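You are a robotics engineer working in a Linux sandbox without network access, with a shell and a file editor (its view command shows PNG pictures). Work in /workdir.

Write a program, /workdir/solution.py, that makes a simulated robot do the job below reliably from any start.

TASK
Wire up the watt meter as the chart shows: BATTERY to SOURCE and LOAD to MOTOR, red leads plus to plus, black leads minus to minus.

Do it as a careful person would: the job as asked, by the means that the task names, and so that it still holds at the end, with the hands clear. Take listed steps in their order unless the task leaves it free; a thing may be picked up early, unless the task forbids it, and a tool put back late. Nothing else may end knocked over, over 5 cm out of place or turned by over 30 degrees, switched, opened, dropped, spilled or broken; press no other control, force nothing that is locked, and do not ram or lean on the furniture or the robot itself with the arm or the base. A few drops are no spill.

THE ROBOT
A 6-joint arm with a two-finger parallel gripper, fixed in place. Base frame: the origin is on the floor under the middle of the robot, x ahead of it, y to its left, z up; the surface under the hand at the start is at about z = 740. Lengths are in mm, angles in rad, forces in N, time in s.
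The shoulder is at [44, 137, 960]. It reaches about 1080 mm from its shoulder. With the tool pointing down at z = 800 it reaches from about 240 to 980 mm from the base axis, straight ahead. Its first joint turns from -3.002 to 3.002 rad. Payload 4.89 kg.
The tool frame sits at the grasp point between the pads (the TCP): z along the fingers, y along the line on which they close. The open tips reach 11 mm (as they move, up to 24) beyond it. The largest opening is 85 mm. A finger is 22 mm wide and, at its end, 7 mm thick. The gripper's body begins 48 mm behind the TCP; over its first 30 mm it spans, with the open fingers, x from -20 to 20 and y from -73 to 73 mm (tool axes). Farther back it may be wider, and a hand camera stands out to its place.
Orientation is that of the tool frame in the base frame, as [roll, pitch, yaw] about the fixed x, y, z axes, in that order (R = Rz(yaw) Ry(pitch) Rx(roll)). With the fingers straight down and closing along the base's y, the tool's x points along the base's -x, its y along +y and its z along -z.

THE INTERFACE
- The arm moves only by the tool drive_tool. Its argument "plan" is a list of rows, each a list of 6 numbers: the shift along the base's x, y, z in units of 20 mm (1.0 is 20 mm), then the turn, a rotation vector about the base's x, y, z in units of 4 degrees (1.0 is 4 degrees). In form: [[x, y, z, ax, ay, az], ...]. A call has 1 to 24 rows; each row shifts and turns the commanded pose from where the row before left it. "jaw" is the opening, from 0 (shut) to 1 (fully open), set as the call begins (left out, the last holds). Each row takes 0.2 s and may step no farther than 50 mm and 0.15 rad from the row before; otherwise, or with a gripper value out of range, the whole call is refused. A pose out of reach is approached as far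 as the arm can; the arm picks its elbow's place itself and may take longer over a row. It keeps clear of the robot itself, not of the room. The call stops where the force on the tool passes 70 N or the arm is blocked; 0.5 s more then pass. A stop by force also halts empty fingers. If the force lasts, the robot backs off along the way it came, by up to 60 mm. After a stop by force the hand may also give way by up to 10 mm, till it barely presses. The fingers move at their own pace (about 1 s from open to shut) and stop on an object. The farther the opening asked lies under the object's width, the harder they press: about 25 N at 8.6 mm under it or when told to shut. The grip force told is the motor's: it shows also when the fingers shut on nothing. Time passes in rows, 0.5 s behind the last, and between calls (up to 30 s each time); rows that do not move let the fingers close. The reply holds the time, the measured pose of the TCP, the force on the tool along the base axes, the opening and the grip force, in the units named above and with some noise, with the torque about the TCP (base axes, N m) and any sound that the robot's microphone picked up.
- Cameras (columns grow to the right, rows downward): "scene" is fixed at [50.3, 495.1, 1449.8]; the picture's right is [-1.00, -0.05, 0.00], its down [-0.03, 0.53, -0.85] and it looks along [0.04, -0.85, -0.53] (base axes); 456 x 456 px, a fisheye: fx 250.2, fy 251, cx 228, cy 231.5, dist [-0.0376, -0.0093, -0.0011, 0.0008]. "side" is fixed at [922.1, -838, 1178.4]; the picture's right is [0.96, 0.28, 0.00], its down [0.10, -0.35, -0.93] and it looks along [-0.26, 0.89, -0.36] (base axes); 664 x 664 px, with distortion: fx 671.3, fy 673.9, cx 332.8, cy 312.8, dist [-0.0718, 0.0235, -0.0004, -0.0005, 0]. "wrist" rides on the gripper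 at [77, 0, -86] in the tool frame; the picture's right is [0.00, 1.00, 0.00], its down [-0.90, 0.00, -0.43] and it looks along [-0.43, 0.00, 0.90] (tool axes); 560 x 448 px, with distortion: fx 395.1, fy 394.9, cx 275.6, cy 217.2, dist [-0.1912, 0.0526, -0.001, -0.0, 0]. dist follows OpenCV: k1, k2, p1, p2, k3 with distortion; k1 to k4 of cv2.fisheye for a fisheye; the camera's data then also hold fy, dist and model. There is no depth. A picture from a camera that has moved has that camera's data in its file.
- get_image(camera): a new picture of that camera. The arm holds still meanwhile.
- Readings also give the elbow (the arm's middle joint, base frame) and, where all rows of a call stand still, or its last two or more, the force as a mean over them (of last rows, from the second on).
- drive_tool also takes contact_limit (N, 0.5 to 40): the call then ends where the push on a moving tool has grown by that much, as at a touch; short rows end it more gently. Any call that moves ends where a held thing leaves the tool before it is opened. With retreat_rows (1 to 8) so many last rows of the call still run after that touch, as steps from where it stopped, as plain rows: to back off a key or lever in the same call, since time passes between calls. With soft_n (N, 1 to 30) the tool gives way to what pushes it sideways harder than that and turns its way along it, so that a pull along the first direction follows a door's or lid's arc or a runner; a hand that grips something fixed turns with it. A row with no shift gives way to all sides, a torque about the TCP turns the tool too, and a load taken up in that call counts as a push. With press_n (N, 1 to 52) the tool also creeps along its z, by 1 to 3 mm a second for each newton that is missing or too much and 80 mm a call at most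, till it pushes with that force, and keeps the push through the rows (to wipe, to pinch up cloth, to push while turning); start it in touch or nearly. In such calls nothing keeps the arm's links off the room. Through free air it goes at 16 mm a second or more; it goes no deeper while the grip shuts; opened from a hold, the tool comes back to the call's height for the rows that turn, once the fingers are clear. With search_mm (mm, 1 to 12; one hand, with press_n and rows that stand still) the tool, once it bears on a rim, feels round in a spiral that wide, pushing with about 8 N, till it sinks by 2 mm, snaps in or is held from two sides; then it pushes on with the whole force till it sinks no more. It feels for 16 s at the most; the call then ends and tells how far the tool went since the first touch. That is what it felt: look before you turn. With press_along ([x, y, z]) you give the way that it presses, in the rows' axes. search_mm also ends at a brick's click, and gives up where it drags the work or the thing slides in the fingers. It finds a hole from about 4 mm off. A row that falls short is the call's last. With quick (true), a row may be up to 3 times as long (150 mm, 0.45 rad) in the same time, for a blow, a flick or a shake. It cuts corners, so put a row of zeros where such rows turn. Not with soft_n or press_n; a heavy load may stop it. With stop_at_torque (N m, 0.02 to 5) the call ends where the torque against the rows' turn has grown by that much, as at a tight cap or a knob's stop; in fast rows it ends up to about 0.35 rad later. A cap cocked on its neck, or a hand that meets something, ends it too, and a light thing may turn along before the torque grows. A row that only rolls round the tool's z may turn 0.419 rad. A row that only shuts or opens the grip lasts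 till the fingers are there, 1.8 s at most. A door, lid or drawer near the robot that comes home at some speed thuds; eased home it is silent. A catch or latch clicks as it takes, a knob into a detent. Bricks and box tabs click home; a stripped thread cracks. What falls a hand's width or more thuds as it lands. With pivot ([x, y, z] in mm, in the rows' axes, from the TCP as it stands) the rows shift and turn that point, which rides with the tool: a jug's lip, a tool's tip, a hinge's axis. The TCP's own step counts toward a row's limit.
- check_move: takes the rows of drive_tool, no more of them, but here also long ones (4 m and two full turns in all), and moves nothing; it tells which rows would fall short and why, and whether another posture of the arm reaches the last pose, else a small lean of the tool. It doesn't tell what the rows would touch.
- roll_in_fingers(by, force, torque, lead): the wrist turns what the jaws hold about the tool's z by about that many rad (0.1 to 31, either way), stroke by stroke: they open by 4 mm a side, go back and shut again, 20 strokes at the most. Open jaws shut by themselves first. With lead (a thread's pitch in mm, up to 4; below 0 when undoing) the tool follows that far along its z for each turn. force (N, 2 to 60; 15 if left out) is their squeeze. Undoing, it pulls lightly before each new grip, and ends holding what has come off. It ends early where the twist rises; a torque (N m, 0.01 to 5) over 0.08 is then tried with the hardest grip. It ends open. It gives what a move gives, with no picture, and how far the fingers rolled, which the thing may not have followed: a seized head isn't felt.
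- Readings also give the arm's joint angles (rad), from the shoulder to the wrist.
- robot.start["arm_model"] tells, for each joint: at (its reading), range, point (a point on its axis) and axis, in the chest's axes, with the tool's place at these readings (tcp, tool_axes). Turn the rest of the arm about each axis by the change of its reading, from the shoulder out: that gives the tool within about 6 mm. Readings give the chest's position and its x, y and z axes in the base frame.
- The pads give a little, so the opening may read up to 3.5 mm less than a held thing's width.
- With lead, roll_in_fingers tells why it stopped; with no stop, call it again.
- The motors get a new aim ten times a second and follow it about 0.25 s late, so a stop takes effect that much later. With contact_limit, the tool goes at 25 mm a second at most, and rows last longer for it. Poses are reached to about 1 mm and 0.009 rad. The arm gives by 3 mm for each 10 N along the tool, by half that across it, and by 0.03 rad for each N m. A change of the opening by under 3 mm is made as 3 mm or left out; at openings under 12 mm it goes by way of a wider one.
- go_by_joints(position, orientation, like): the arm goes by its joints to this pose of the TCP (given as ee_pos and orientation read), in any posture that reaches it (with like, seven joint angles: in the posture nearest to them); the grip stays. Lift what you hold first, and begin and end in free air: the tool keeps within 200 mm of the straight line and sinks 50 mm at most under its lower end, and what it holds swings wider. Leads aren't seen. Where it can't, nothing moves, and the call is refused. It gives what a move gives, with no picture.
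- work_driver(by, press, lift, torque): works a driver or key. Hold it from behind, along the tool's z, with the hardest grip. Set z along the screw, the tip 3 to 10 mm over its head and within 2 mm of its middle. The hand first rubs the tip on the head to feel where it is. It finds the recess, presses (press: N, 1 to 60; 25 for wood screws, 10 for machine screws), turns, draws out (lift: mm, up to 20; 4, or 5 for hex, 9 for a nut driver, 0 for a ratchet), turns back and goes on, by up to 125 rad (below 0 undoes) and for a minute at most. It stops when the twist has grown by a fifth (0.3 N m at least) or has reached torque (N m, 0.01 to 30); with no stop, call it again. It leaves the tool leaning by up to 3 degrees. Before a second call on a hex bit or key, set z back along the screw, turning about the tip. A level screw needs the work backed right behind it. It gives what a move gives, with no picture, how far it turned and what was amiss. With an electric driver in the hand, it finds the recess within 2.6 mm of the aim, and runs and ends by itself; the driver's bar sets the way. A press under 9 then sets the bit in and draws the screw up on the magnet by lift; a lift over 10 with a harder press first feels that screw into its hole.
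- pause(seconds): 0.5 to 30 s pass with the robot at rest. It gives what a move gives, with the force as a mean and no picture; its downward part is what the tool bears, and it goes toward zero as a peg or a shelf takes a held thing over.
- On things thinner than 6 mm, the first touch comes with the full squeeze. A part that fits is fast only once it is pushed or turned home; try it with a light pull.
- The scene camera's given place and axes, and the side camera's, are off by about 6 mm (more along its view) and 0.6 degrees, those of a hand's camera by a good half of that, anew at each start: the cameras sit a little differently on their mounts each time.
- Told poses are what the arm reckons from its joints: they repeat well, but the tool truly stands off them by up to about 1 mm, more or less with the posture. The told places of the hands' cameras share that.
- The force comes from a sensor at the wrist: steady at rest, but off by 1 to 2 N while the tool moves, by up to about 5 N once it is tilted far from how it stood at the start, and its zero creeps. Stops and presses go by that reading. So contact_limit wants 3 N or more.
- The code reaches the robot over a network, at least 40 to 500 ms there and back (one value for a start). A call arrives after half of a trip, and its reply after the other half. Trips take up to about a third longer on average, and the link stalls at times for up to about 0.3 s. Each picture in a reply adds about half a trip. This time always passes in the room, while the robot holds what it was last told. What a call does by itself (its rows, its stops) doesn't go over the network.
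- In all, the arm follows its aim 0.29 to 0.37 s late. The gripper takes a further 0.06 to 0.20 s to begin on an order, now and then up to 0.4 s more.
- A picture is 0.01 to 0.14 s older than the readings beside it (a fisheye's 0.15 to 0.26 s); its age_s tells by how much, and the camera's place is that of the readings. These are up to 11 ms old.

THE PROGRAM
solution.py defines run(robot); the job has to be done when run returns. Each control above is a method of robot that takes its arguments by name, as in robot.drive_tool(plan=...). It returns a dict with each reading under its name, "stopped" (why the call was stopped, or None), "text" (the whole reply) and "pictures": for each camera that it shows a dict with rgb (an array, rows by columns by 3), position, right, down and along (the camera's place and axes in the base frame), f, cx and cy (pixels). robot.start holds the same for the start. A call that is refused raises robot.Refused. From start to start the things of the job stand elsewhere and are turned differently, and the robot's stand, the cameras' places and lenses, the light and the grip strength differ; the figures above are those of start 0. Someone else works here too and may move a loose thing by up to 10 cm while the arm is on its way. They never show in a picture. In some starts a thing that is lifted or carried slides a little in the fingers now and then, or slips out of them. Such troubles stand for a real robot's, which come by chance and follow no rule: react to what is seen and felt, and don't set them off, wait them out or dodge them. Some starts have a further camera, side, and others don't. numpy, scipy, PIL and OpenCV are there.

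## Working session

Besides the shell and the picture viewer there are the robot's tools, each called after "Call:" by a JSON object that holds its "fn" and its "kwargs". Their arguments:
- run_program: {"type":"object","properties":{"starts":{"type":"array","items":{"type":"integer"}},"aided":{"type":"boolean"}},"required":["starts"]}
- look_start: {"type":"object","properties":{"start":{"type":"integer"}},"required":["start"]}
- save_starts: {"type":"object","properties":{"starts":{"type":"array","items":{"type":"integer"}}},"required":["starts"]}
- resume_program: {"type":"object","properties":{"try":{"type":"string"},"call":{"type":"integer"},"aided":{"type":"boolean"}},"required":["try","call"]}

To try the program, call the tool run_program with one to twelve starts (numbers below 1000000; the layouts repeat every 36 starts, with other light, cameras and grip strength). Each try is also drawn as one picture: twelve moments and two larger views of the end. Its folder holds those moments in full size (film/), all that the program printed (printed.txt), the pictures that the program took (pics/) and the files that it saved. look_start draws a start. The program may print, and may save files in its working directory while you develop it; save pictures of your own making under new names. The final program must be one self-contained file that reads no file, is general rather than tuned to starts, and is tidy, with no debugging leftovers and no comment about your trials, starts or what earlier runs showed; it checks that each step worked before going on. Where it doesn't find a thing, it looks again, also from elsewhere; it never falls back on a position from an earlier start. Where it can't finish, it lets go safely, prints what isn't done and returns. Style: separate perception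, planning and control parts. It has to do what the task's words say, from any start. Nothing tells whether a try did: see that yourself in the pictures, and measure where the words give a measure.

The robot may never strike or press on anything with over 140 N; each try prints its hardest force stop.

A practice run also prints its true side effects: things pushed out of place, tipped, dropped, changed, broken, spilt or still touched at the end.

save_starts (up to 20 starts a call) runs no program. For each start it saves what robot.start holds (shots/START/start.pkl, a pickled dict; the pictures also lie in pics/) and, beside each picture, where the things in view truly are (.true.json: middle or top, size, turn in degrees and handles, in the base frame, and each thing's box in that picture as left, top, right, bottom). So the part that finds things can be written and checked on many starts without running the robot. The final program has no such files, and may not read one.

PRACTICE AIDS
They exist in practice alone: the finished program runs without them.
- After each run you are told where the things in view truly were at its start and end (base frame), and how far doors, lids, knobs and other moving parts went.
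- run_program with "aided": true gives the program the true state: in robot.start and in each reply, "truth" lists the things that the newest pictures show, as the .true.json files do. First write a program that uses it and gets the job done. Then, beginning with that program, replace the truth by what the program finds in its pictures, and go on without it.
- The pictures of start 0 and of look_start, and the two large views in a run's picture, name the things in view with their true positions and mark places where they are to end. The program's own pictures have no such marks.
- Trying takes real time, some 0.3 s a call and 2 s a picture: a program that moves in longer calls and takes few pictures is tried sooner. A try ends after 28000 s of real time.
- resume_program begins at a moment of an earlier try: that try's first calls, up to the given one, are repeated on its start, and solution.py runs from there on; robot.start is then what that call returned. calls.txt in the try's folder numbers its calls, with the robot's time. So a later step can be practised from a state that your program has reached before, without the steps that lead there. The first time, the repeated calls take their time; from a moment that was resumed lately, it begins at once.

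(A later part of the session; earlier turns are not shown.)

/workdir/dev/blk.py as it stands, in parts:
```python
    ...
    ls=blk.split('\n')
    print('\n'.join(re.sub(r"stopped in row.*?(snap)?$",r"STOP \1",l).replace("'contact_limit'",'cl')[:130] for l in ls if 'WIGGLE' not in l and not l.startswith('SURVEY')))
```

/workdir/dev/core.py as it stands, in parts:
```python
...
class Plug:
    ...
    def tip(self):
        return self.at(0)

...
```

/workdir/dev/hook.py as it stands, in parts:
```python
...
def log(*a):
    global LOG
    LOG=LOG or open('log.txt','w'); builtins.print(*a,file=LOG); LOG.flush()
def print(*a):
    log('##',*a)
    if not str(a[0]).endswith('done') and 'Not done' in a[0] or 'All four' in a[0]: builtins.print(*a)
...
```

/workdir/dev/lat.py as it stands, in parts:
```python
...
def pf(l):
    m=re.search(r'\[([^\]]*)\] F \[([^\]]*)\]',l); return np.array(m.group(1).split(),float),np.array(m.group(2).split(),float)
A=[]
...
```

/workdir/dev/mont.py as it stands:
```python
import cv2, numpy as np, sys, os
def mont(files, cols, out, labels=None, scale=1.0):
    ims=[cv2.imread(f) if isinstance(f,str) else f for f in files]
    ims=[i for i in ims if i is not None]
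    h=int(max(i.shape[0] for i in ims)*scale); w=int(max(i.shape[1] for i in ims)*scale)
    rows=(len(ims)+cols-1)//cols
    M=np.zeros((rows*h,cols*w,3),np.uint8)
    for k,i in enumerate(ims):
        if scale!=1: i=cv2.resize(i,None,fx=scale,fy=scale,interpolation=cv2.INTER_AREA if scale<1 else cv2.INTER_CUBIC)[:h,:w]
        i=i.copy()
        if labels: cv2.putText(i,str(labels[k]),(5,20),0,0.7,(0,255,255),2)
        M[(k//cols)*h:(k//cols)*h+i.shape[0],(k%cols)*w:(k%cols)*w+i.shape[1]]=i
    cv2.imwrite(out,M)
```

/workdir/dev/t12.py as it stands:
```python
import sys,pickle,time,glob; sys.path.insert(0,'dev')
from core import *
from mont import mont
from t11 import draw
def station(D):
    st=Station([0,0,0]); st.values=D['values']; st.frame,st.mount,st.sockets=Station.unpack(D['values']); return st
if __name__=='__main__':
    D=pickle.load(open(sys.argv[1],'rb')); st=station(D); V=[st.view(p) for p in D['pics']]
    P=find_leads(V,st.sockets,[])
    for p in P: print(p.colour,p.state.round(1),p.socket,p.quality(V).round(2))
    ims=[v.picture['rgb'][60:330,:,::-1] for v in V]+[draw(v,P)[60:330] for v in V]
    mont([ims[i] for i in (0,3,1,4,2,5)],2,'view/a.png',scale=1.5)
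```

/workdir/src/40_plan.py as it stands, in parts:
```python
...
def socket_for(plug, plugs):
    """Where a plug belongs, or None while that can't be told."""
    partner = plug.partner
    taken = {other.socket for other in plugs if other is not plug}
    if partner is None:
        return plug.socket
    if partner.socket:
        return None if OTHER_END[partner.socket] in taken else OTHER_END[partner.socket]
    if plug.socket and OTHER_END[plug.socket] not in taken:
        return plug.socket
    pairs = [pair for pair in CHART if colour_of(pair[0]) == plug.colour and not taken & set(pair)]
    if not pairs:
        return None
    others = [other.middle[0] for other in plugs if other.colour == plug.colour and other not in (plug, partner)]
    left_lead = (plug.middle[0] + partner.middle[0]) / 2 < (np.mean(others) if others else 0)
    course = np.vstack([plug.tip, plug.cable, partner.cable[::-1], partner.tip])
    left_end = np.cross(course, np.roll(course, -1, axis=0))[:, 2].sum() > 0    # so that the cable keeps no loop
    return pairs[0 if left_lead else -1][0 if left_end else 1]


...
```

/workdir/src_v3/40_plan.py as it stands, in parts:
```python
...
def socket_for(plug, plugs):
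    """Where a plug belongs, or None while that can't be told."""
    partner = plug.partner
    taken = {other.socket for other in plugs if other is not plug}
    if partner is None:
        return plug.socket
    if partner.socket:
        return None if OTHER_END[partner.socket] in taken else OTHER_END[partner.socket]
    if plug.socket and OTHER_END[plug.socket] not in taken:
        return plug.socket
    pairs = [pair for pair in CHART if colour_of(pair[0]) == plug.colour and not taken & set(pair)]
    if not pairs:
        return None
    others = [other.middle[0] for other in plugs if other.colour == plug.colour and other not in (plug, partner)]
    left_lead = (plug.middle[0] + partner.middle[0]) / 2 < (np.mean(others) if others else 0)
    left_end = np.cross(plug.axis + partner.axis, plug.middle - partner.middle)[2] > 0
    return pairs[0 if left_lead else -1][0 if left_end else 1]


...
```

View /workdir/view/a.png

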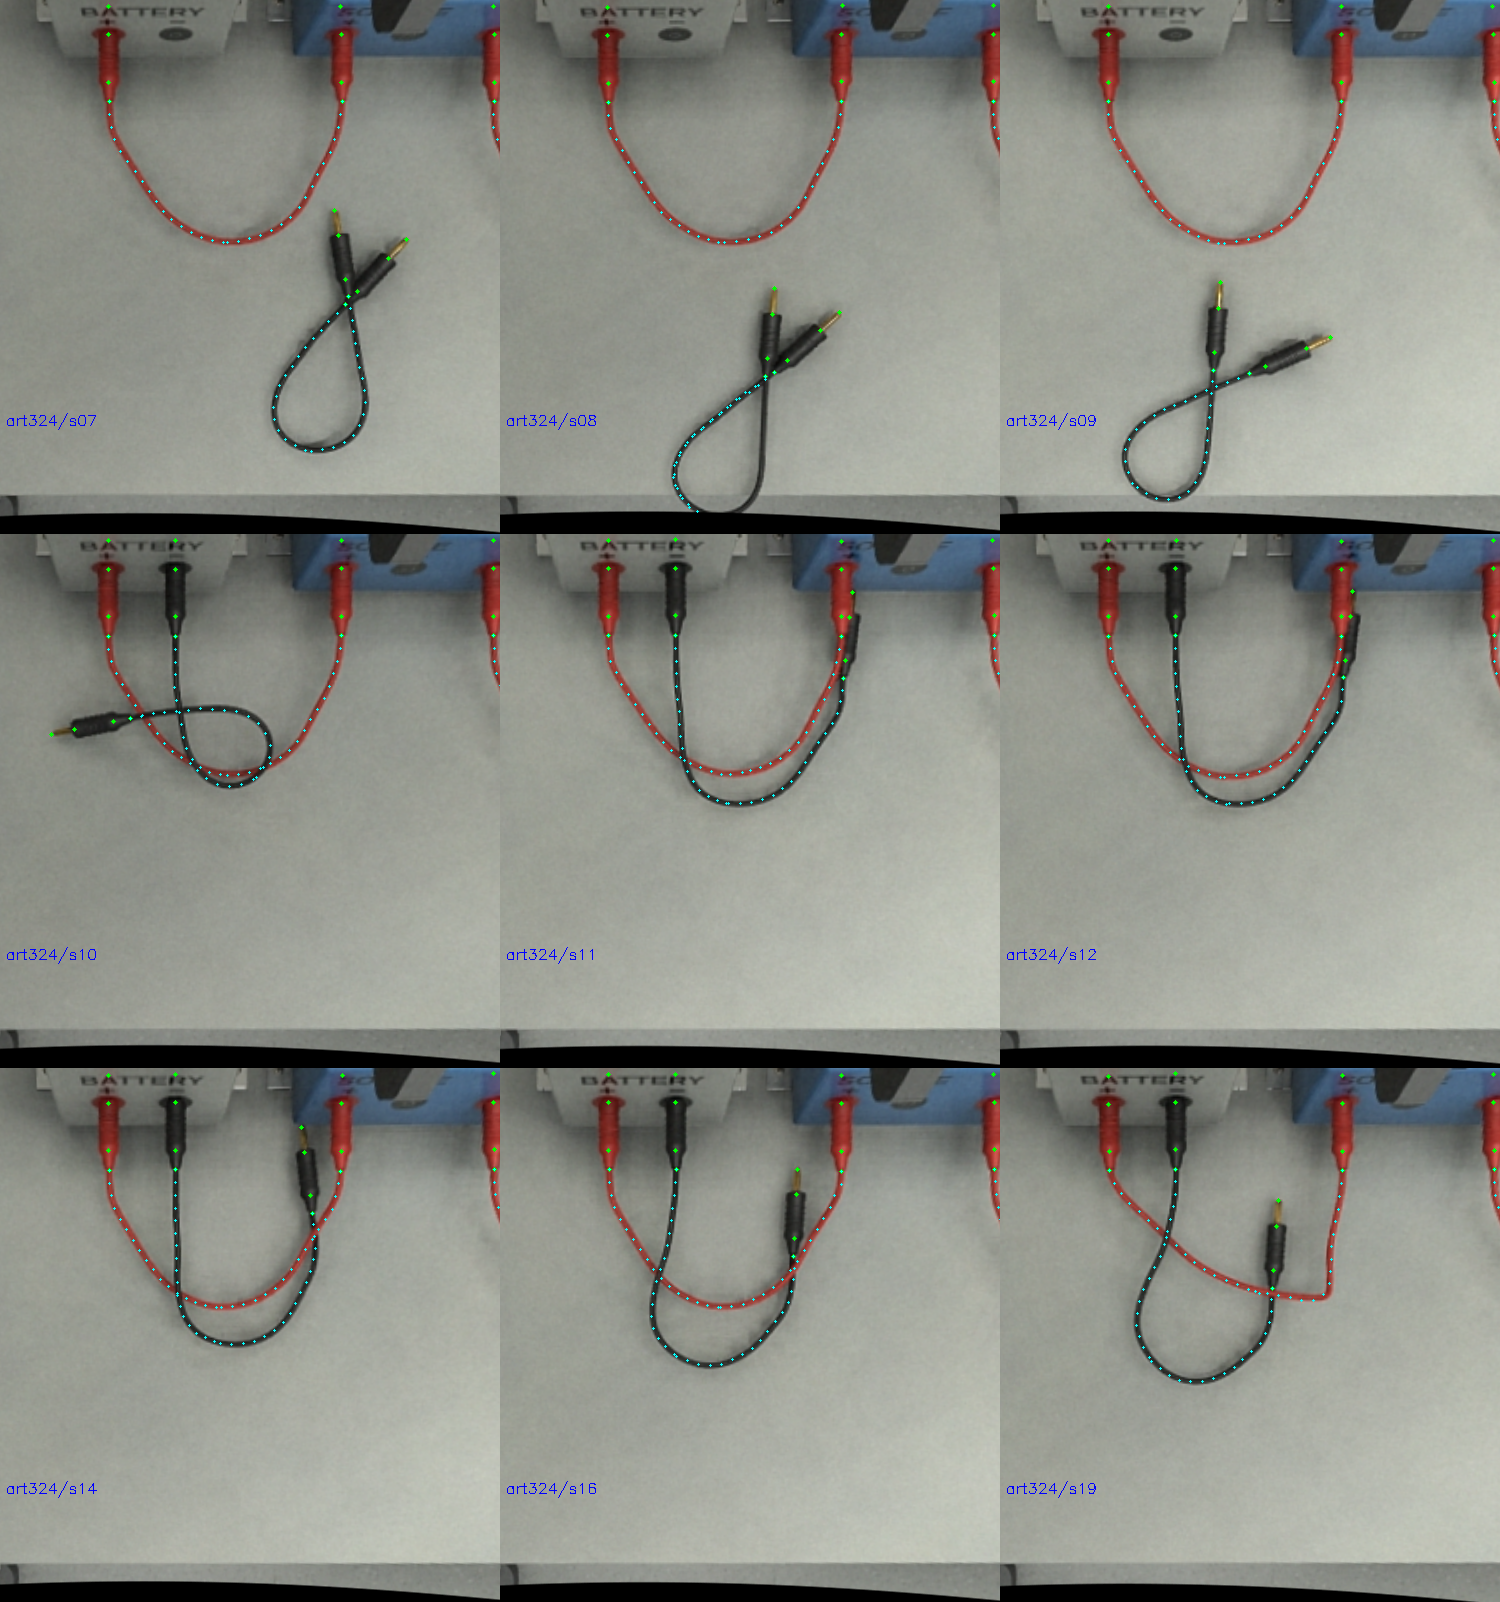

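```bash
cd /workdir; awk '/call 277/{f=1} /call 322/{f=0} f' runs/027_start324/log.txt | cut -c1-150 | sed -E "s/stopped in row.*/STOP/"; for r in 019_start1008 014_start0 011_start0; do grep STEP runs/$r/log.txt | cut -c1-120; done; python3 dev/t17.py -260 40 runs/019_start1008/s{07,08,09,10}.pkl runs/027_start252/s{08,09}.pkl >/dev/null
```

```text
STEP b[-203.   -83.6    9.5   96.9  -22.5] -> SOURCE - (33, 24, 0, 0.0) cost -8.0 room 6.1 covered False call 277
   c278 t 481.8 [-218.1  -85.6   93.1] F [ 0.3  0.6 -0.2] w 24.5 0.0 {'jaw': 0.2823529411764706}  
   c280 t 483.0 [-215.6  -85.9   83.7] F [-0.1  0.8  0. ] w 24.5 0.1   
   c281 t 485.7 [-207.5  -84.7   39.7] F [-0.3  0.8 -0.5] w 24.5 0.0 {'contact_limit': 5}  
   c282 t 488.6 [-204.6  -84.2   28.4] F [-0.1  1.1 -0.3] w 24.5 0.0 {'contact_limit': 3}  
   c283 t 489.9 [-204.   -84.9   28.3] F [-0.1  0.9  0.1] w 11.5 26.5 {'jaw': 0.0}  
   c284 t 491.0 [-203.9  -84.9   31.3] F [-0.2  0.8 -0.7] w 11.5 26.6 {'contact_limit': 8}  
   c286 t 493.9 [-204.4  -84.7   78.7] F [-0.2  0.5 -1. ] w 11.5 26.9 {'contact_limit': 8}  
   c287 t 502.0 [-24.3 -95.1  77.4] F [ 0.1 -0.1  0. ] w 11.5 27.0 {'contact_limit': 8}  
   c288 t 503.8 [-24.1 -94.5  55.6] F [-0.2  0.2  0.4] w 11.5 26.7 {'contact_limit': 8}  
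   held 8 tip [ -0.1  39.5 -18.6] expected [ -0.   36.5 -18. ] angles [ 0.6 -1.8]
   c290 t 506.8 [-23.2 -46.9  56.9] F [-0.4 -0.3 -0.1] w 11.5 27.0 {'contact_limit': 8}  
   c291 t 510.3 [-22.7 -35.6  55.8] F [-0.4 -8.5  1.1] w 11.5 26.6 {'contact_limit': 12}  
   c292 t 511.4 [-22.7 -35.6  55.9] F [ -1.4 -16.8   3.4] w 11.5 26.6   
   c293 t 512.5 [-22.7 -35.6  56. ] F [ -1.6 -20.6   3.8] w 11.5 27.2   
   WIGGLE
   c294 t 513.8 [-22.9 -36.5  54.1] F [  0.2 -21.7   2.1] w 11.5 26.8   
   WIGGLE
   c295 t 515.7 [-22.8 -34.6  57.8] F [ -0.4 -21.3   2.8] w 11.5 26.8   
   WIGGLE
   c296 t 517.1 [-22.9 -35.6  56. ] F [ -1.3 -20.9   3.9] w 11.5 26.5   
   WIGGLE
   c297 t 518.2 [-21.4 -35.5  56. ] F [ -2.8 -20.9   4.3] w 11.5 27.3   
   WIGGLE
   c298 t 519.7 [-24.  -35.6  55.6] F [ -2.3 -21.4   3.5] w 11.5 26.8   
   WIGGLE
   c299 t 520.8 [-22.9 -35.3  55.8] F [ -2.6 -21.5   4.7] w 11.5 27.0   
   c300 t 521.9 [-22.8 -35.2  55.6] F [ -2.4 -27.    4.3] w 11.5 26.4   
   c301 t 523.0 [-22.7 -34.9  55.5] F [ -2.2 -28.8   2.2] w 11.5 26.7   
   c302 t 524.1 [-22.7 -33.7  54.8] F [ -2.  -31.7   1.4] w 11.5 26.6   
   c303 t 525.2 [-22.7 -31.5  54.3] F [ -1.5 -31.2   0.7] w 11.5 27.0   
   c304 t 526.3 [-22.7 -30.   53.9] F [ -2.  -32.7   0.4] w 11.5 27.1   
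   WIGGLE
   c305 t 527.6 [-22.6 -30.2  52.4] F [ -2.6 -30.3  -0.7] w 11.5 26.6   
   WIGGLE
   c306 t 529.7 [-22.9 -28.9  55.6] F [ -1.5 -31.5  -2. ] w 11.5 26.8   
   WIGGLE
   c307 t 531.0 [-22.5 -29.5  53.9] F [ -1.1 -30.9   0. ] w 11.5 26.9   
   WIGGLE
   c308 t 532.1 [-21.4 -29.3  53.9] F [ -1.6 -32.7  -1.1] w 11.5 26.8   
   WIGGLE
   c309 t 533.6 [-23.6 -29.3  53.8] F [ -2.4 -31.5  -1. ] w 11.5 26.5   
   WIGGLE
   c310 t 534.7 [-22.8 -29.1  54. ] F [ -0.5 -30.8  -0.8] w 11.5 26.6   
   c311 t 535.8 [-22.7 -28.2  53.9] F [ -0.9 -32.9  -0.8] w 11.5 26.2   
   c312 t 536.7 [-23.5 -28.6  54.3] F [ 0.8 -6.9 -1.8] w 11.5 26.4   
## SOURCE -: the plug hasn't snapped in
   c313 t 538.2 [-23.6 -28.6  54.3] F [-0.4 -0.3  0.1] w 22.3 0.1 {'jaw': 0.25882352941176473}  
SURVEY 11 call 321 cpu 1.4 8 plugs; seated [('B+', 16.2, 0.64), ('S+', 15.7, 0.69), ('L+', 16.5, 0.67), ('M+', 16.0, 0.71), ('B-', 16.5, 0.74), ('L-',
   plan cpu 0.3 52
STEP r[-167.9  -56.2    7.5    2.1   -1.9] -> SOURCE + (33, 24, 0, 0.0) cost 1.5 room 34.9 covered False call 21
STEP r[-182.   -91.8    6.2   53.2   -1.2] -> BATTERY + (33, 24, 0, 0.0) cost -8.0 room 56.1 covered False call 53
STEP b[163.4 -91.1   5.   12.   -1.2] -> LOAD - (33, 24, 0, 0.0) cost 4.6 room 34.3 covered False call 84
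STEP b[189.  -92.8   4.5 -55.1  -1.2] -> MOTOR - (33, 24, 0, 0.0) cost -8.0 room 53.0 covered False call 116
STEP r[  92.5 -124.9    6.   -29.2    0. ] -> MOTOR + (33, 24, 0, 0.0) cost 7.9 room 5.4 covered True call 148
STEP r[ 49.7 -93.6   5.5  50.8   1.2] -> LOAD + (30, 24, -3, 0.0) cost 1.7 room 0.4 covered False call 180
STEP b[ -52.3 -125.9    7.2    7.1   -7.5] -> DRAG [-63.8 -48.3  -0. ] (90, 20, 0.0, 0.0) cost 22.6 room 2.6 covered Fal
STEP b[-110.6 -175.2    6.8    5.9   -1.9] -> BATTERY - (30, 24, -3, 0.0) cost 11.2 room 1.5 covered False call 227
STEP b[ -90.2 -154.6    5.5 -104.2   -1.2] -> SOURCE - (33, 24, 0, 0.0) cost -8.0 room 14.4 covered False call 259
STEP r[-168.2  -55.5    6.     2.8   -1.9] -> SOURCE + (33, 24, 0, 0.0) cost 1.5 room 34.5 covered False call 21
STEP r[-183.8  -90.     7.5   52.6   -2.5] -> BATTERY + (33, 24, 0, 0.0) cost -8.0 room 61.0 covered False call 51
STEP b[162.9 -90.3   5.5  11.4  -3.1] -> LOAD - (33, 24, 0, 0.0) cost 4.5 room 34.1 covered False call 81
STEP b[188.5 -92.4   5.5 -55.1  -1.2] -> MOTOR - (33, 24, 0, 0.0) cost -8.0 room 52.5 covered False call 111
STEP r[ 38.3 -94.2   5.2 -29.2  -1.2] -> LOAD + (33, 24, 0, 0.0) cost 15.1 room 17.6 covered False call 143
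STEP r[ 115.1 -109.8    5.5  -56.2   -0.6] -> DRAG [-45.7 -30.6  -0. ] (75, 20, 0.0, 0.0) cost 6.5 room 12.0 covered Tru
STEP r[  81.1 -145.6    6.2  -78.4   -1.2] -> MOTOR + (33, 24, 0, 0.0) cost -8.0 room 13.6 covered False call 188
STEP b[ -52.3 -125.6    7.2    7.8   -6.2] -> DRAG [-27.7 -21.4  -0. ] (110, 20, 0.0, 0.0) cost 19.7 room 18.3 covered F
STEP b[ -65.6 -146.3    7.    -0.2   -5. ] -> DRAG [-35.    0.2  -0. ] (90, 20, 0.0, 0.0) cost 18.7 room 3.3 covered Fal
STEP b[ -95.4 -146.5    6.2   -4.6   -2.5] -> BATTERY - (33, 24, 0, 0.0) cost 3.8 room 3.6 covered False call 247
STEP b[ -79.8 -145.2    6.   -98.1    0. ] -> SOURCE - (33, 24, 0, 0.0) cost -8.0 room 10.2 covered False call 276
STEP r[-168.6  -55.3    4.5    2.1   -0.6] -> SOURCE + Grasp(along=33, opening=24, aside=0) cost 1.4 room 34.8 covered F
STEP r[-187.3  -86.6    6.5   53.2    0.6] -> BATTERY + Grasp(along=33, opening=24, aside=0) cost -8.0 room 37.2 covered
STEP b[162.7 -90.9   7.   11.4  -1.9] -> LOAD - Grasp(along=33, opening=24, aside=0) cost 2.6 room 34.4 covered False
STEP b[192.9 -90.1   4.5 -55.6   0. ] -> MOTOR - Grasp(along=33, opening=24, aside=0) cost -8.0 room 37.5 covered False
STEP r[ 38.5 -94.3   5.2 -29.2  -1.2] -> LOAD + Grasp(along=33, opening=24, aside=0) cost 5.1 room 17.9 covered False
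STEP b[ -52.  -125.6    7.     7.8   -6.2] -> BATTERY - Grasp(along=30, opening=24, aside=-3) cost 26.1 room -3.9 covere
STEP b[ -62.  -129.8    5.8  -87.     0. ] -> SOURCE - Grasp(along=33, opening=24, aside=0) cost -8.0 room 6.6 covered F
STEP r[ 113.  -112.8    9.5  -57.5   -1.9] -> MOTOR + Grasp(along=30, opening=24, aside=0) cost 26.7 room -4.2 covered T
STEP r[ 116.2 -113.6    5.   -63.1    0. ] -> MOTOR + Grasp(along=33, opening=24, aside=0) cost 29.2 room -4.1 covered T
STEP r[143.4 -68.3   5.2 -33.6   1.2] -> MOTOR + Grasp(along=30, opening=24, aside=0) cost 41.8 room -13.3 covered False
```

View /workdir/view/a.png

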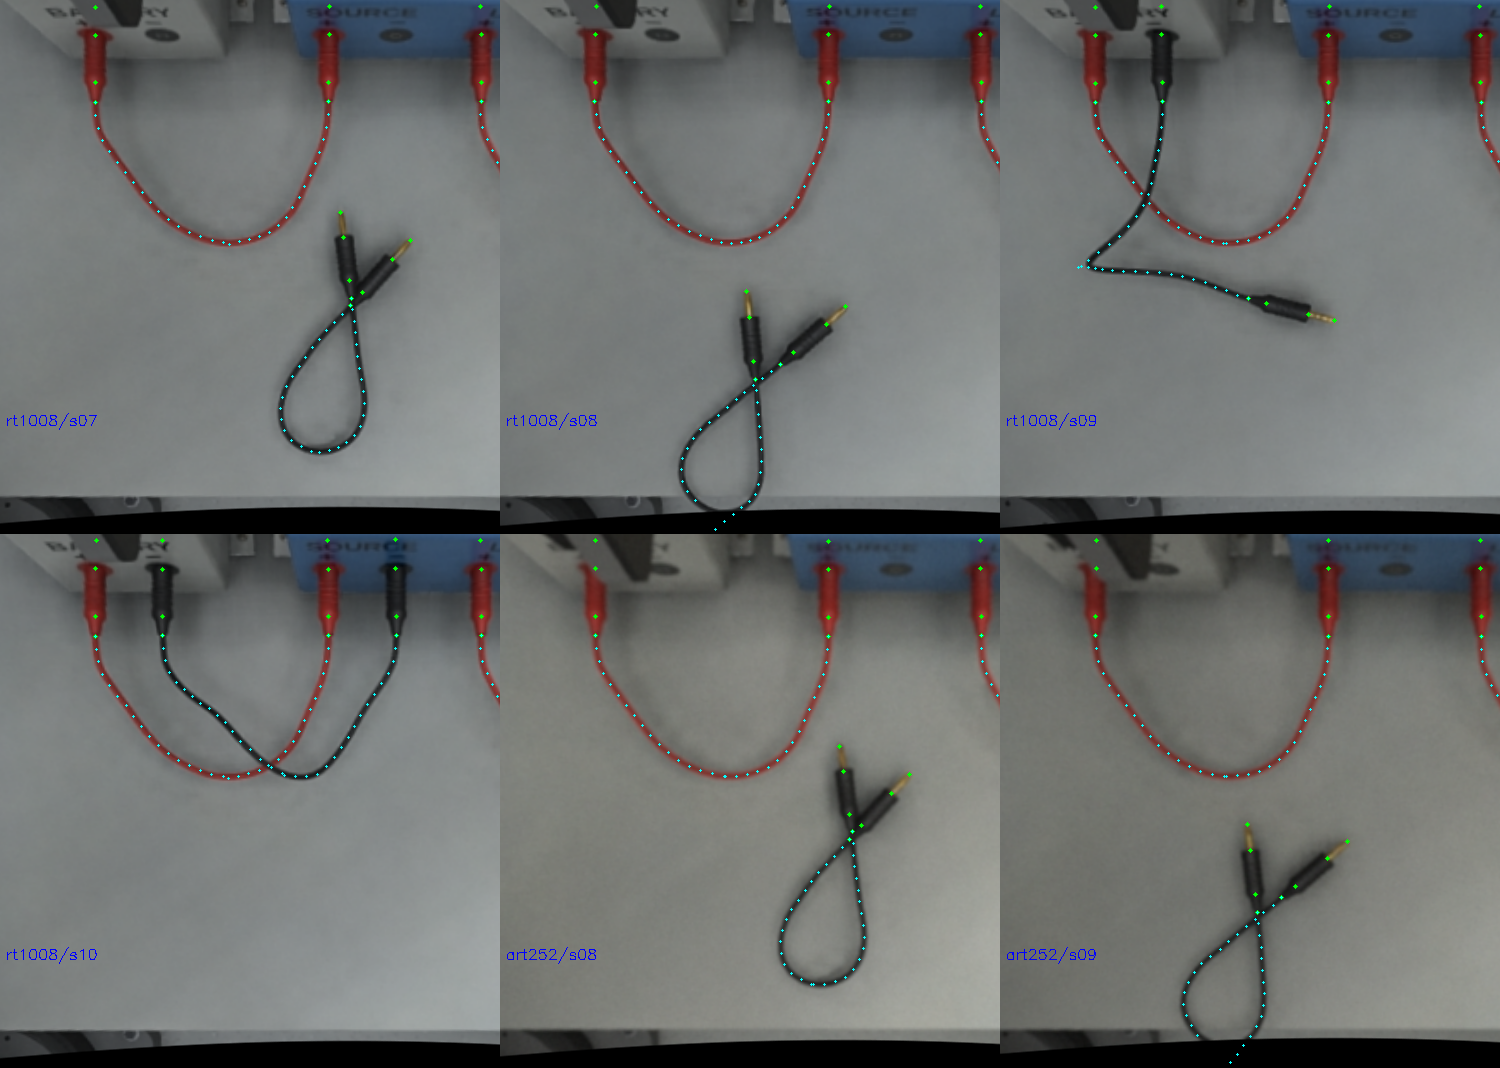

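```bash
cd /workdir; python3 - <<'E'
p='src/40_plan.py'; s=open(p).read()
s=s.replace('''    course = np.vstack([plug.tip, plug.cable, partner.cable[::-1], partner.tip])
    left_end = np.cross(course, np.roll(course, -1, axis=0))[:, 2].sum() > 0    # so that the cable keeps no loop
''','''    left_end = np.cross(plug.axis + partner.axis, plug.middle - partner.middle)[2] > 0
''')
open(p,'w').write(s)
import glob,re,numpy as np
rows=[]
for f in sorted(glob.glob('runs/01[3-9]*/log.txt')+glob.glob('runs/02[1-7]*/log.txt')):
    L=open(f).read().split('\n')
    for i,l in enumerate(L):
        if l.startswith('   held') and i+3<len(L) and "'contact_limit': 12" in L[i+2]:
            num=lambda t:[float(x) for x in t.split()]
            g=re.findall(r'\[([^\]]*)\]',l); tip=num(g[0]); ex=num(g[1]); ang=num(g[2])
            a=[num(x) for x in re.findall(r'\[([^\]]*)\]',L[i+1])[:2]]; b=[num(x) for x in re.findall(r'\[([^\]]*)\]',L[i+2])[:2]]
            out='?'
            for m in L[i+3:]:
                if m.startswith('   held'): out='retry'; break
                if m.rstrip().endswith('snap'): out='snap'; break
                if m.startswith('##'): out='nosnap' if "hasn't" in m else 'other'; break
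            if L[i+2].rstrip().endswith('snap'): out='snap'
            rows.append((out,b[0][1]-a[0][1]-7,a[1][1]-b[1][1],tip[1]-ex[1],ang[1],f[5:-8]))
for o in ('snap','retry','nosnap','other'):
    R=[r for r in rows if r[0]==o]; print(o,len(R))
    if o=='snap':
        A=np.array([r[1:5] for r in R]); print(np.percentile(A,[0,1,5,25,50,75,95,99,100],axis=0).round(1))
        R=[r for r in R if r[1]<5.5 or r[2]>5]
    for r in R[:40]: print('   ',np.round(r[1:5],1),r[5])
E
```

```text
snap 610
[[ 3.6 -2.5 -3.  -2.2]
 [ 4.4  0.5 -2.5 -1.4]
 [ 5.   2.  -1.6 -0.7]
 [ 5.8  2.7 -0.6  0.6]
 [ 6.7  4.   0.   1.4]
 [ 7.4  5.7  0.5  2.2]
 [ 8.4  6.5  1.5  3.3]
 [ 9.1  7.2  2.2  4.8]
 [10.3  9.5  4.   8.6]]
    [6.2 5.2 0.7 0.4] 014_start0
    [ 6.6  5.3 -0.8  1.7] 014_start0
    [5.5 5.4 0.2 1.7] 014_start0
    [ 6.4  5.8  0.7 -1.1] 014_start0
    [6.2 5.3 1.9 0.8] 014_start1
    [6.5 7.2 0.9 2.8] 014_start1
    [ 3.6  1.  -0.4 -0.7] 014_start1
    [ 6.9  5.8  1.7 -1.6] 014_start1
    [6.8 5.1 0.9 2. ] 014_start2
    [6.1 5.2 1.4 0. ] 014_start2
    [5.2 5.8 0.8 1.7] 014_start2
    [6.4 6.1 0.3 1.2] 014_start20
    [5.8 5.9 1.  2.7] 014_start20
    [6.3 5.7 1.  1.6] 014_start20
    [ 6.3  6.5 -0.2  1.8] 014_start28
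    [6.3 6.3 0.  1.9] 014_start28
    [7.  5.7 2.  0.4] 014_start28
    [ 6.6  6.   1.3 -0.7] 014_start28
    [5.5 6.2 0.4 2.9] 014_start3
    [6.6 6.5 1.2 3.3] 014_start3
    [6.  6.5 0.7 2.1] 014_start3
    [5.1 4.5 1.2 2.2] 014_start3
    [5.6 6.5 0.2 0.5] 015_start10
    [5.7 5.7 0.7 0.8] 015_start10
    [ 6.2  6.  -0.2  1.8] 015_start10
    [ 5.2  5.2 -0.6  3.3] 015_start10
    [7.  5.2 0.7 2.8] 015_start11
    [6. 6. 0. 3.] 015_start11
    [ 5.7  5.9 -0.8  2.2] 015_start12
    [6.8 5.3 0.2 2.4] 015_start12
    [5.  6.2 1.2 0. ] 015_start12
    [6.3 6.1 1.2 3.7] 015_start12
    [5.6 5.6 0.7 1.2] 015_start13
    [ 6.6  5.9 -0.1  1.9] 015_start13
    [ 5.7  6.1 -0.5  1.4] 015_start14
    [ 5.4  6.3 -1.8  2.7] 015_start14
    [5.4 4.9 1.  0.6] 015_start15
    [ 4.9  6.3 -0.5  2. ] 015_start15
    [ 5.   5.6 -0.3  3.2] 015_start15
    [ 6.3  6.5 -0.5 -0.6] 015_start15
retry 10
    [ 2.   0.8 -1.1  0.4] 014_start1
    [-2.9  0.4 -2.   1.2] 014_start20
    [ 2.9 -0.1 -0.3  3.5] 015_start11
    [ 3.5  0.5 -1.   3.1] 017_start27
    [-2.2  0.8 -2.6  3.1] 017_start32
    [-2.5  0.1 -2.6  4.3] 017_start34
    [-0.4  0.9 -2.  -0.6] 018_start63
    [1.7 0.9 1.5 3.2] 018_start63
    [ 1.6 -0.7 -0.1  2.6] 018_start67
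    [-0.5  1.5 -1.6  1.8] 019_start1001
nosnap 2
    [ 6.7  5.9  1.5 -2.6] 021_start82
    [ 4.3  8.2  3.  -1.8] 027_start324
other 30
    [5.4 6.1 0.2 0.1] 016_start16
    [ 7.1  2.5 -1.   1.8] 016_start16
    [6.9 5.7 0.  1.2] 016_start17
    [5.6 6.5 1.  1.2] 016_start17
    [ 7.2  2.3 -1.5  0.5] 016_start18
    [9.2 3.5 2.  1.7] 016_start18
    [ 6.9  2.3  0.5 -0.2] 016_start19
    [ 5.6  5.5 -0.6  1.9] 016_start19
    [8.1 2.3 0.8 1.3] 016_start21
    [4.9 1.7 0.5 1.9] 016_start21
    [6.7 2.  0.5 0.6] 016_start22
    [ 7.9  2.9 -0.5  1.9] 016_start22
    [ 5.7  6.8 -1.3  3.4] 016_start23
    [7.4 4.8 1.  2.9] 016_start23
    [8.  3.2 0.  0.1] 016_start25
    [ 7.   2.4 -3.  -0.3] 017_start18
    [ 6.3  5.6  0.8 -0.1] 017_start27
    [ 5.   5.1 -0.7  2.4] 017_start31
    [ 7.6  2.7 -1.  -1. ] 017_start31
    [7.3 5.8 0.  1.2] 017_start34
    [6.4 5.7 1.2 3.1] 017_start34
    [5.3 4.5 0.  1.2] 017_start35
    [ 5.9 -3.3 -0.3  2. ] 021_start75
    [7.  6.4 0.  1.3] 021_start75
    [ 6.2  5.1 -0.3  1.1] 021_start76
    [ 8.3  3.4 -2.3  1.3] 021_start78
    [6.7 6.4 0.5 0.5] 021_start79
    [7.3 2.7 0.  2.2] 021_start79
    [5.8 6.1 0.5 0.9] 021_start81
    [ 7.9  2.6  0.5 -0.7] 021_start84
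```

```bash
cd /workdir && ls && wc -l src/*.py && cat src/00_head.py src/10_view.py src/20_station.py
```

```text
__pycache__
dev
pics
runs
shots
solution.py
src
src_v1
src_v2
src_v3
start0
view
  121 src/00_head.py
  118 src/10_view.py
  117 src/20_station.py
  152 src/30_plugs.py
   77 src/35_cables.py
  236 src/40_plan.py
   79 src/50_arm.py
  282 src/60_job.py
 1182 total
"""Wire up the watt meter: BATTERY to SOURCE and LOAD to MOTOR, red on plus, black on minus.

The program finds the three boxes, measures their sockets with the hand camera (calibrating that
camera on the way) and then repeats: look at the leads, choose a plug and its socket, pick the plug
up, push it home.  It ends when a fresh look shows every lead between its two sockets.

Lengths are in mm, forces in N, angles in degrees.  The bench frame has its origin on the bench top
under the middle of the meter's front; x runs to the right along the row of boxes, y into the
sockets, z up.  A heading is an angle about z, counted from y towards -x.
"""
import itertools
from dataclasses import dataclass, field, replace
from functools import cached_property

import cv2
import numpy as np
from scipy.optimize import least_squares
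from scipy.spatial.transform import Rotation

# ======================================================================================
# The things of the job
# ======================================================================================

X, Y, Z = np.eye(3)
BENCH_HEIGHT = 740.0
BENCH_FRONT = -270.0      # y of the bench's near edge

SOCKETS = {"BATTERY +": -194, "BATTERY -": -156, "SOURCE +": -62, "SOURCE -": -24,
           "LOAD +": 24, "LOAD -": 62, "MOTOR +": 156, "MOTOR -": 194}    # x of each socket
SOCKET_HEIGHT = 38.0
SOCKET_RADIUS = 9.5
CHART = [("BATTERY +", "SOURCE +"), ("BATTERY -", "SOURCE -"),
         ("LOAD +", "MOTOR +"), ("LOAD -", "MOTOR -")]                     # left end, right end

METER_HEIGHT = 80.0
BOXES = [((-223, 0, 0), (-127, 70, 90)), ((-81, 0, 0), (81, 70, METER_HEIGHT)),
         ((127, 0, 0), (223, 70, 76)), ((156, 15, 76), (194, 53, 125))]    # opposite corners

PIN, MIDDLE, PLUG_LENGTH = 16.0, 31.0, 54.0      # from the pin's tip: grip's front, its middle, the tail
PLUG_RADIUS, CABLE_RADIUS = 6.0, 2.0
PLUG_PROFILE = [(0, 1.5), (3, 2), (PIN - 0.1, 2), (PIN, 6), (43, 6), (46.5, 3.7), (PLUG_LENGTH, 2.6)]
CABLE_LENGTH = 228.0
COLOURS = ("red", "black")


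def colour_of(socket):
    return "red" if socket.endswith("+") else "black"


# ======================================================================================
# Geometry
# ======================================================================================

def unit(v):
    return v / np.linalg.norm(v, axis=-1, keepdims=True)


def turn(axis, degrees):
    return Rotation.from_rotvec(np.radians(degrees) * np.asarray(axis, float)).as_matrix()


def direction(heading, pitch=0.0):
    heading, pitch = np.broadcast_arrays(np.radians(heading), np.radians(pitch))
    return np.stack([-np.sin(heading) * np.cos(pitch), np.cos(heading) * np.cos(pitch), np.sin(pitch)], -1)


def angles_of(axis):
    """Heading and pitch of a unit vector."""
    return np.degrees([np.arctan2(-axis[0], axis[1]), np.arcsin(axis[2])])


def corners(box):
    return grid(*zip(*box)).reshape(-1, 3)


def grid(*ranges):
    """All combinations of the given values, with the coordinates in the last axis."""
    return np.stack(np.meshgrid(*ranges, indexing="ij"), -1).astype(float)


@dataclass
class Pose:
    p: np.ndarray = field(default_factory=lambda: np.zeros(3))
    R: np.ndarray = field(default_factory=lambda: np.eye(3))

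    def __matmul__(self, other):
        if isinstance(other, Pose):
            return Pose(self.p + self.R @ other.p, self.R @ other.R)
        return np.asarray(other, float) @ self.R.T + self.p

    @property
    def inverse(self):
        return Pose(-self.p @ self.R, self.R.T)

    def shifted(self, by):
        return Pose(self.p + by, self.R)

    def way_to(self, other):
        """The shift and the rotation vector (rad) that lead from this pose to the other."""
        return other.p - self.p, Rotation.from_matrix(other.R @ self.R.T).as_rotvec()


def hand_axes(heading=0.0, tilt=0.0, roll=0.0):
    """Fingers down, camera behind them; tilt swings the finger tips ahead, roll to the right."""
    return turn(Z, heading) @ turn(Y, -roll) @ turn(X, tilt) @ np.array([-Y, -X, -Z]).T


def finger_length(opening):
    """How far the finger tips reach beyond the TCP."""
    return np.sqrt(57.0 ** 2 - (opening / 2 - 5.5) ** 2) - 32.7


def hand_boxes(opening):
    """The two fingers, from tip to knuckle, as boxes in the tool frame."""
    inner, tip = opening / 2, finger_length(opening)
    finger = [((-11, inner, tip - 18), (11, inner + 7, tip)),
              ((-11, inner, tip - 38), (11, inner + 12, tip - 18)),
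              ((-18, inner, tip - 56), (18, inner + 22, tip - 42))]
    return [np.sort(np.multiply(box, (1, side, 1)), axis=0) for side in (-1, 1) for box in finger]


# ======================================================================================
# Perception: pictures
# ======================================================================================

def ramp(values, low, high):
    return np.clip((values - low) / (high - low), 0, 1)


class Colours:
    """Colour maps of one picture, freed of its colour cast."""

    def __init__(self, rgb):
        rgb = cv2.GaussianBlur(np.asarray(rgb, np.float32), (0, 0), 0.6)
        pixels = rgb[::4, ::4].reshape(-1, 3) + 4
        pixels = pixels[pixels.sum(1) > 0.45 * np.percentile(pixels.sum(1), 90)]
        chroma, cast = np.log(pixels / pixels[:, 1:2]), np.zeros(3)
        for limit in (0.4, 0.2, 0.1):
            grey = np.linalg.norm(chroma - cast, axis=1) < limit
            cast = np.median(chroma[grey], axis=0) if grey.any() else cast
        self.rgb = (rgb * 140 / (np.exp(cast) * np.median(pixels[:, 1]))).astype(np.float32)
        self.r, self.g, self.b = cv2.split(self.rgb)

    def __getitem__(self, colour):
        return getattr(self, colour)

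    @cached_property
    def red(self):
        return ramp((self.r - np.maximum(self.g, self.b)) / (self.r + 10), 0.12, 0.45)

    @cached_property
    def gold(self):
        return ramp((np.minimum(self.r, self.g) - self.b) / (self.r + 10), 0.07, 0.27)

    @cached_property
    def blue(self):
        return ramp((self.b - self.r) / (self.b + 10), 0.12, 0.3)

    @cached_property
    def black(self):
        value = self.rgb.max(2)
        surround = cv2.morphologyEx(cv2.blur(value, (3, 3)), cv2.MORPH_CLOSE, np.ones((45, 45), np.uint8))
        return ramp(value / (cv2.blur(surround, (15, 15)) + 1), 0.85, 0.25) * (1 - self.red)

    @cached_property
    def even_red(self):
        """Puts a red thing's edge in the same place whether the ground is dark or light."""
        return ramp(self.r - np.maximum(self.g, self.b), 10, 110)

    @cached_property
    def near_red(self):
        return cv2.dilate(ramp(self.red, 0.6, 0.9), np.ones((3, 3), np.uint8))

    @cached_property
    def strokes(self):
        """Thin lines, for each colour of lead."""
        return {colour: ramp(self[colour] - cv2.GaussianBlur(self[colour], (0, 0), 4), 0.05, 0.6)
                for colour in COLOURS}


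class View:
    """A picture with its camera's place in a chosen frame; mount corrects that place."""

    def __init__(self, picture, frame=Pose(), mount=np.zeros(6)):
        self.picture, self.frame = picture, frame
        axes = np.array([picture["right"], picture["down"], picture["along"]], float).T
        told = Pose(np.array(picture["position"], float), Rotation.from_matrix(axes).as_matrix())
        self.pose = frame.inverse @ told @ Pose(mount[:3], Rotation.from_rotvec(mount[3:]).as_matrix())
        self.focal = np.array([picture["f"], picture.get("fy", picture["f"])], float)
        self.centre = np.array([picture["cx"], picture["cy"]], float)
        self.dist = np.pad(np.array(picture.get("dist", []), float), (0, 5))
        self.size = np.array(np.shape(picture["rgb"])[1::-1])

    @cached_property
    def colours(self):
        return Colours(self.picture["rgb"])

    def project(self, points):
        x, y, z = np.moveaxis(self.pose.inverse @ points, -1, 0)
        k = self.dist
        if self.picture.get("model") == "fisheye":
            radius = np.hypot(x, y) + 1e-9
            angle = np.arctan2(radius, z)
            scale = angle * np.polyval([k[3], k[2], k[1], k[0], 1], angle ** 2) / radius
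            flat = np.stack([x * scale, y * scale], -1)
        else:
            x, y = x / np.maximum(z, 1), y / np.maximum(z, 1)
            rr = x * x + y * y
            scale = np.polyval([k[4], k[1], k[0], 1], np.minimum(rr, 2))
            flat = np.stack([x * scale + 2 * k[2] * x * y + k[3] * (rr + 2 * x * x),
                             y * scale + 2 * k[3] * x * y + k[2] * (rr + 2 * y * y)], -1)
        return np.where((z > 1)[..., None], flat * self.focal + self.centre, -1e3)

    @cached_property
    def unhidden(self):
        mask = np.zeros(self.size[::-1], np.float32)
        mask[3:-3, 3:-3] = 1
        for box in self.picture.get("fingers", []):
            outline = cv2.convexHull(self.project(self.frame.inverse @ box).round().astype(np.int32))
            cv2.fillConvexPoly(mask, outline, 0)
            cv2.polylines(mask, [outline], True, 0, 4)
        return mask

    def shows(self, points):
        return self.sample(self.unhidden, points) > 0.5

    def sample(self, image, points):
        return pixel_values(image, self.project(points))


def pixel_values(image, pixels):
    """Interpolated values of an image at pixels of any shape; zero outside of it."""
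    count, width = pixels.size // 2, 512
    flat = np.zeros((-(-max(count, 1) // width) * width, 2), np.float32)
    flat[:count] = np.clip(pixels.reshape(-1, 2), -1e4, 1e4)
    values = cv2.remap(image, flat.reshape(-1, width, 2), None, cv2.INTER_LINEAR)
    return values.reshape(len(flat), -1)[:count].reshape(pixels.shape[:-1] + image.shape[2:])


# ======================================================================================
# Perception: the boxes and their sockets
# ======================================================================================

def placed(points, places):
    """Points of the bench frame in the base frame, for each of the places (x, y, heading)."""
    angle = np.radians(places[..., 2:3])
    cos, sin = np.cos(angle), np.sin(angle)
    x = places[..., 0:1] + cos * points[:, 0] - sin * points[:, 1]
    y = places[..., 1:2] + sin * points[:, 0] + cos * points[:, 1]
    return np.stack([x, y, np.broadcast_to(BENCH_HEIGHT + points[:, 2], x.shape)], -1)


def bench_frame(place, height=BENCH_HEIGHT):
    return Pose(np.array([place[0], place[1], height]), turn(Z, place[2]))


def find_meter(view):
    """Place (x, y, heading) of a blue box with a label on its top and a yellow box to its right."""
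    top = [METER_HEIGHT]
    rim = np.vstack([grid([-75, 75], [10, 25, 45, 60], top).reshape(-1, 3),
                     grid(range(-60, 61, 20), [2], top).reshape(-1, 3)])
    label = grid(range(-56, 57, 16), [20, 36, 52], top).reshape(-1, 3)
    motor = grid([137, 148, 202, 213], [8, 24, 40], top).reshape(-1, 3)
    blue, gold = view.colours.blue, view.colours.gold

    def best(places):
        places = places.reshape(-1, 3)
        outline = view.sample(blue, placed(rim, places)).mean(1) - view.sample(blue, placed(label, places)).mean(1)
        score = outline * view.sample(gold, placed(motor, places)).mean(1)
        return places[score.argmax()], score.max()

    spots = grid(range(-1100, 1101, 8), range(-1100, 1101, 8), [BENCH_HEIGHT + METER_HEIGHT]).reshape(-1, 3)
    spots = spots[(view.sample(blue, spots) > 0.5) & (np.hypot(spots[:, 0], spots[:, 1]) > 350)]
    if not len(spots):
        return None
    places = spots[:, None] * [1, 1, 0] + np.arange(0, 360, 6)[:, None] * Z
    places = places[view.sample(gold, placed(motor[::4], places)).max(-1) > 0.5]
    if not len(places):
        return None
    place, score = best(best(places)[0] + grid(range(-12, 13, 3), range(-12, 13, 3), range(-5, 6)))
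    return place if score > 0.5 else None


def find_socket_row(view, place):
    """The place near the given one at which the four plus sockets fall on red discs."""
    angles = np.radians(range(0, 360, 45))
    ring = np.outer(np.cos(angles), X) + np.outer(np.sin(angles), Z)
    centres = [x * X + SOCKET_HEIGHT * Z for name, x in SOCKETS.items() if colour_of(name) == "red"]
    points = np.vstack([centre + radius * ring for centre in centres for radius in (6.5, 13)])
    score = 0
    for reach, step in ((40, 4), (4, 1)):
        shifts = np.arange(-reach, reach + 1, step)
        places = (place + grid(shifts, shifts, shifts / 5)).reshape(-1, 3)
        red = view.sample(view.colours.red, placed(points, places)).reshape(len(places), 4, 2, -1).mean(-1)
        contrast = red[..., 0] - red[..., 1]
        index = contrast.mean(1).argmax()
        place, score = places[index], contrast[index].min()
    return place if score > 0.3 else None


def find_disc(view, centre, spokes=range(0, 360, 6), reach=3.5):
    """Centre of a socket's disc on the boxes' front, from its edge along the given spokes."""
    angles = np.radians(spokes)
    outward = np.outer(np.cos(angles), X) + np.outer(np.sin(angles), Z)
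    design = np.c_[outward[:, 0], outward[:, 2], np.ones(len(angles))]
    for span in (reach, 1.5):
        radii = SOCKET_RADIUS + np.arange(-span - 0.5, span + 0.55, 0.1)
        points = centre + outward[:, None] * radii[:, None]
        if not view.shows(points).all():
            return None
        profile = view.sample(view.colours.rgb, points)
        rise = (profile[:, 10:] - profile[:, :-10]) @ unit(np.median(profile[:, -1] - profile[:, 0], axis=0) + 1e-6)
        edge = radii[5:-5][rise.argmax(1)] - SOCKET_RADIUS
        fit = least_squares(lambda v: np.r_[design @ v - edge, v[2]], np.zeros(3), loss="cauchy", f_scale=0.25)
        centre = centre + fit.x[0] * X + fit.x[1] * Z
    agree = (np.abs(fit.fun[:-1]) < 0.5) & (rise.max(1) > 5)
    return centre if agree.mean() > 0.75 and abs(fit.x[2]) < 0.8 else None


class Station:
    """The bench frame, the sockets in it and the hand camera's mount, fitted to all sightings."""

    def __init__(self, place):
        self.values = np.r_[place, BENCH_HEIGHT, np.zeros(6), np.zeros(3 * len(SOCKETS))]
        self.sightings = []
        self.frame, self.mount, self.sockets = self.unpack(self.values)

    @staticmethod
    def unpack(values):
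        offsets = values[10:].reshape(-1, 3)
        sockets = {name: x * X + SOCKET_HEIGHT * Z + offset for (name, x), offset in zip(SOCKETS.items(), offsets)}
        return bench_frame(values[:3], values[3]), values[4:10], sockets

    def view(self, picture):
        return View(picture, self.frame, self.mount)

    def add(self, picture):
        view = self.view(picture)
        discs = {name: find_disc(view, centre) for name, centre in self.sockets.items()}
        pixels = {name: view.project(disc) for name, disc in discs.items() if disc is not None}
        if pixels:
            self.sightings.append((picture, pixels))
            self.values = least_squares(self.misfit, self.values, loss="soft_l1", f_scale=2, x_scale="jac").x
            self.frame, self.mount, self.sockets = self.unpack(self.values)

    def misfit(self, values):
        frame, mount, sockets = self.unpack(values)
        errors = [View(picture, frame, mount).project([sockets[name] for name in pixels]) - list(pixels.values())
                  for picture, pixels in self.sightings]
        return np.r_[np.vstack(errors).ravel() / 0.7, (values[3] - BENCH_HEIGHT) / 0.3,
                     mount[:3] / 3, mount[3:] / 0.008, values[10:] / 0.3]

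    def is_measured(self):
        return all(sum(name in pixels for _, pixels in self.sightings) >= 2 for name in SOCKETS)
```

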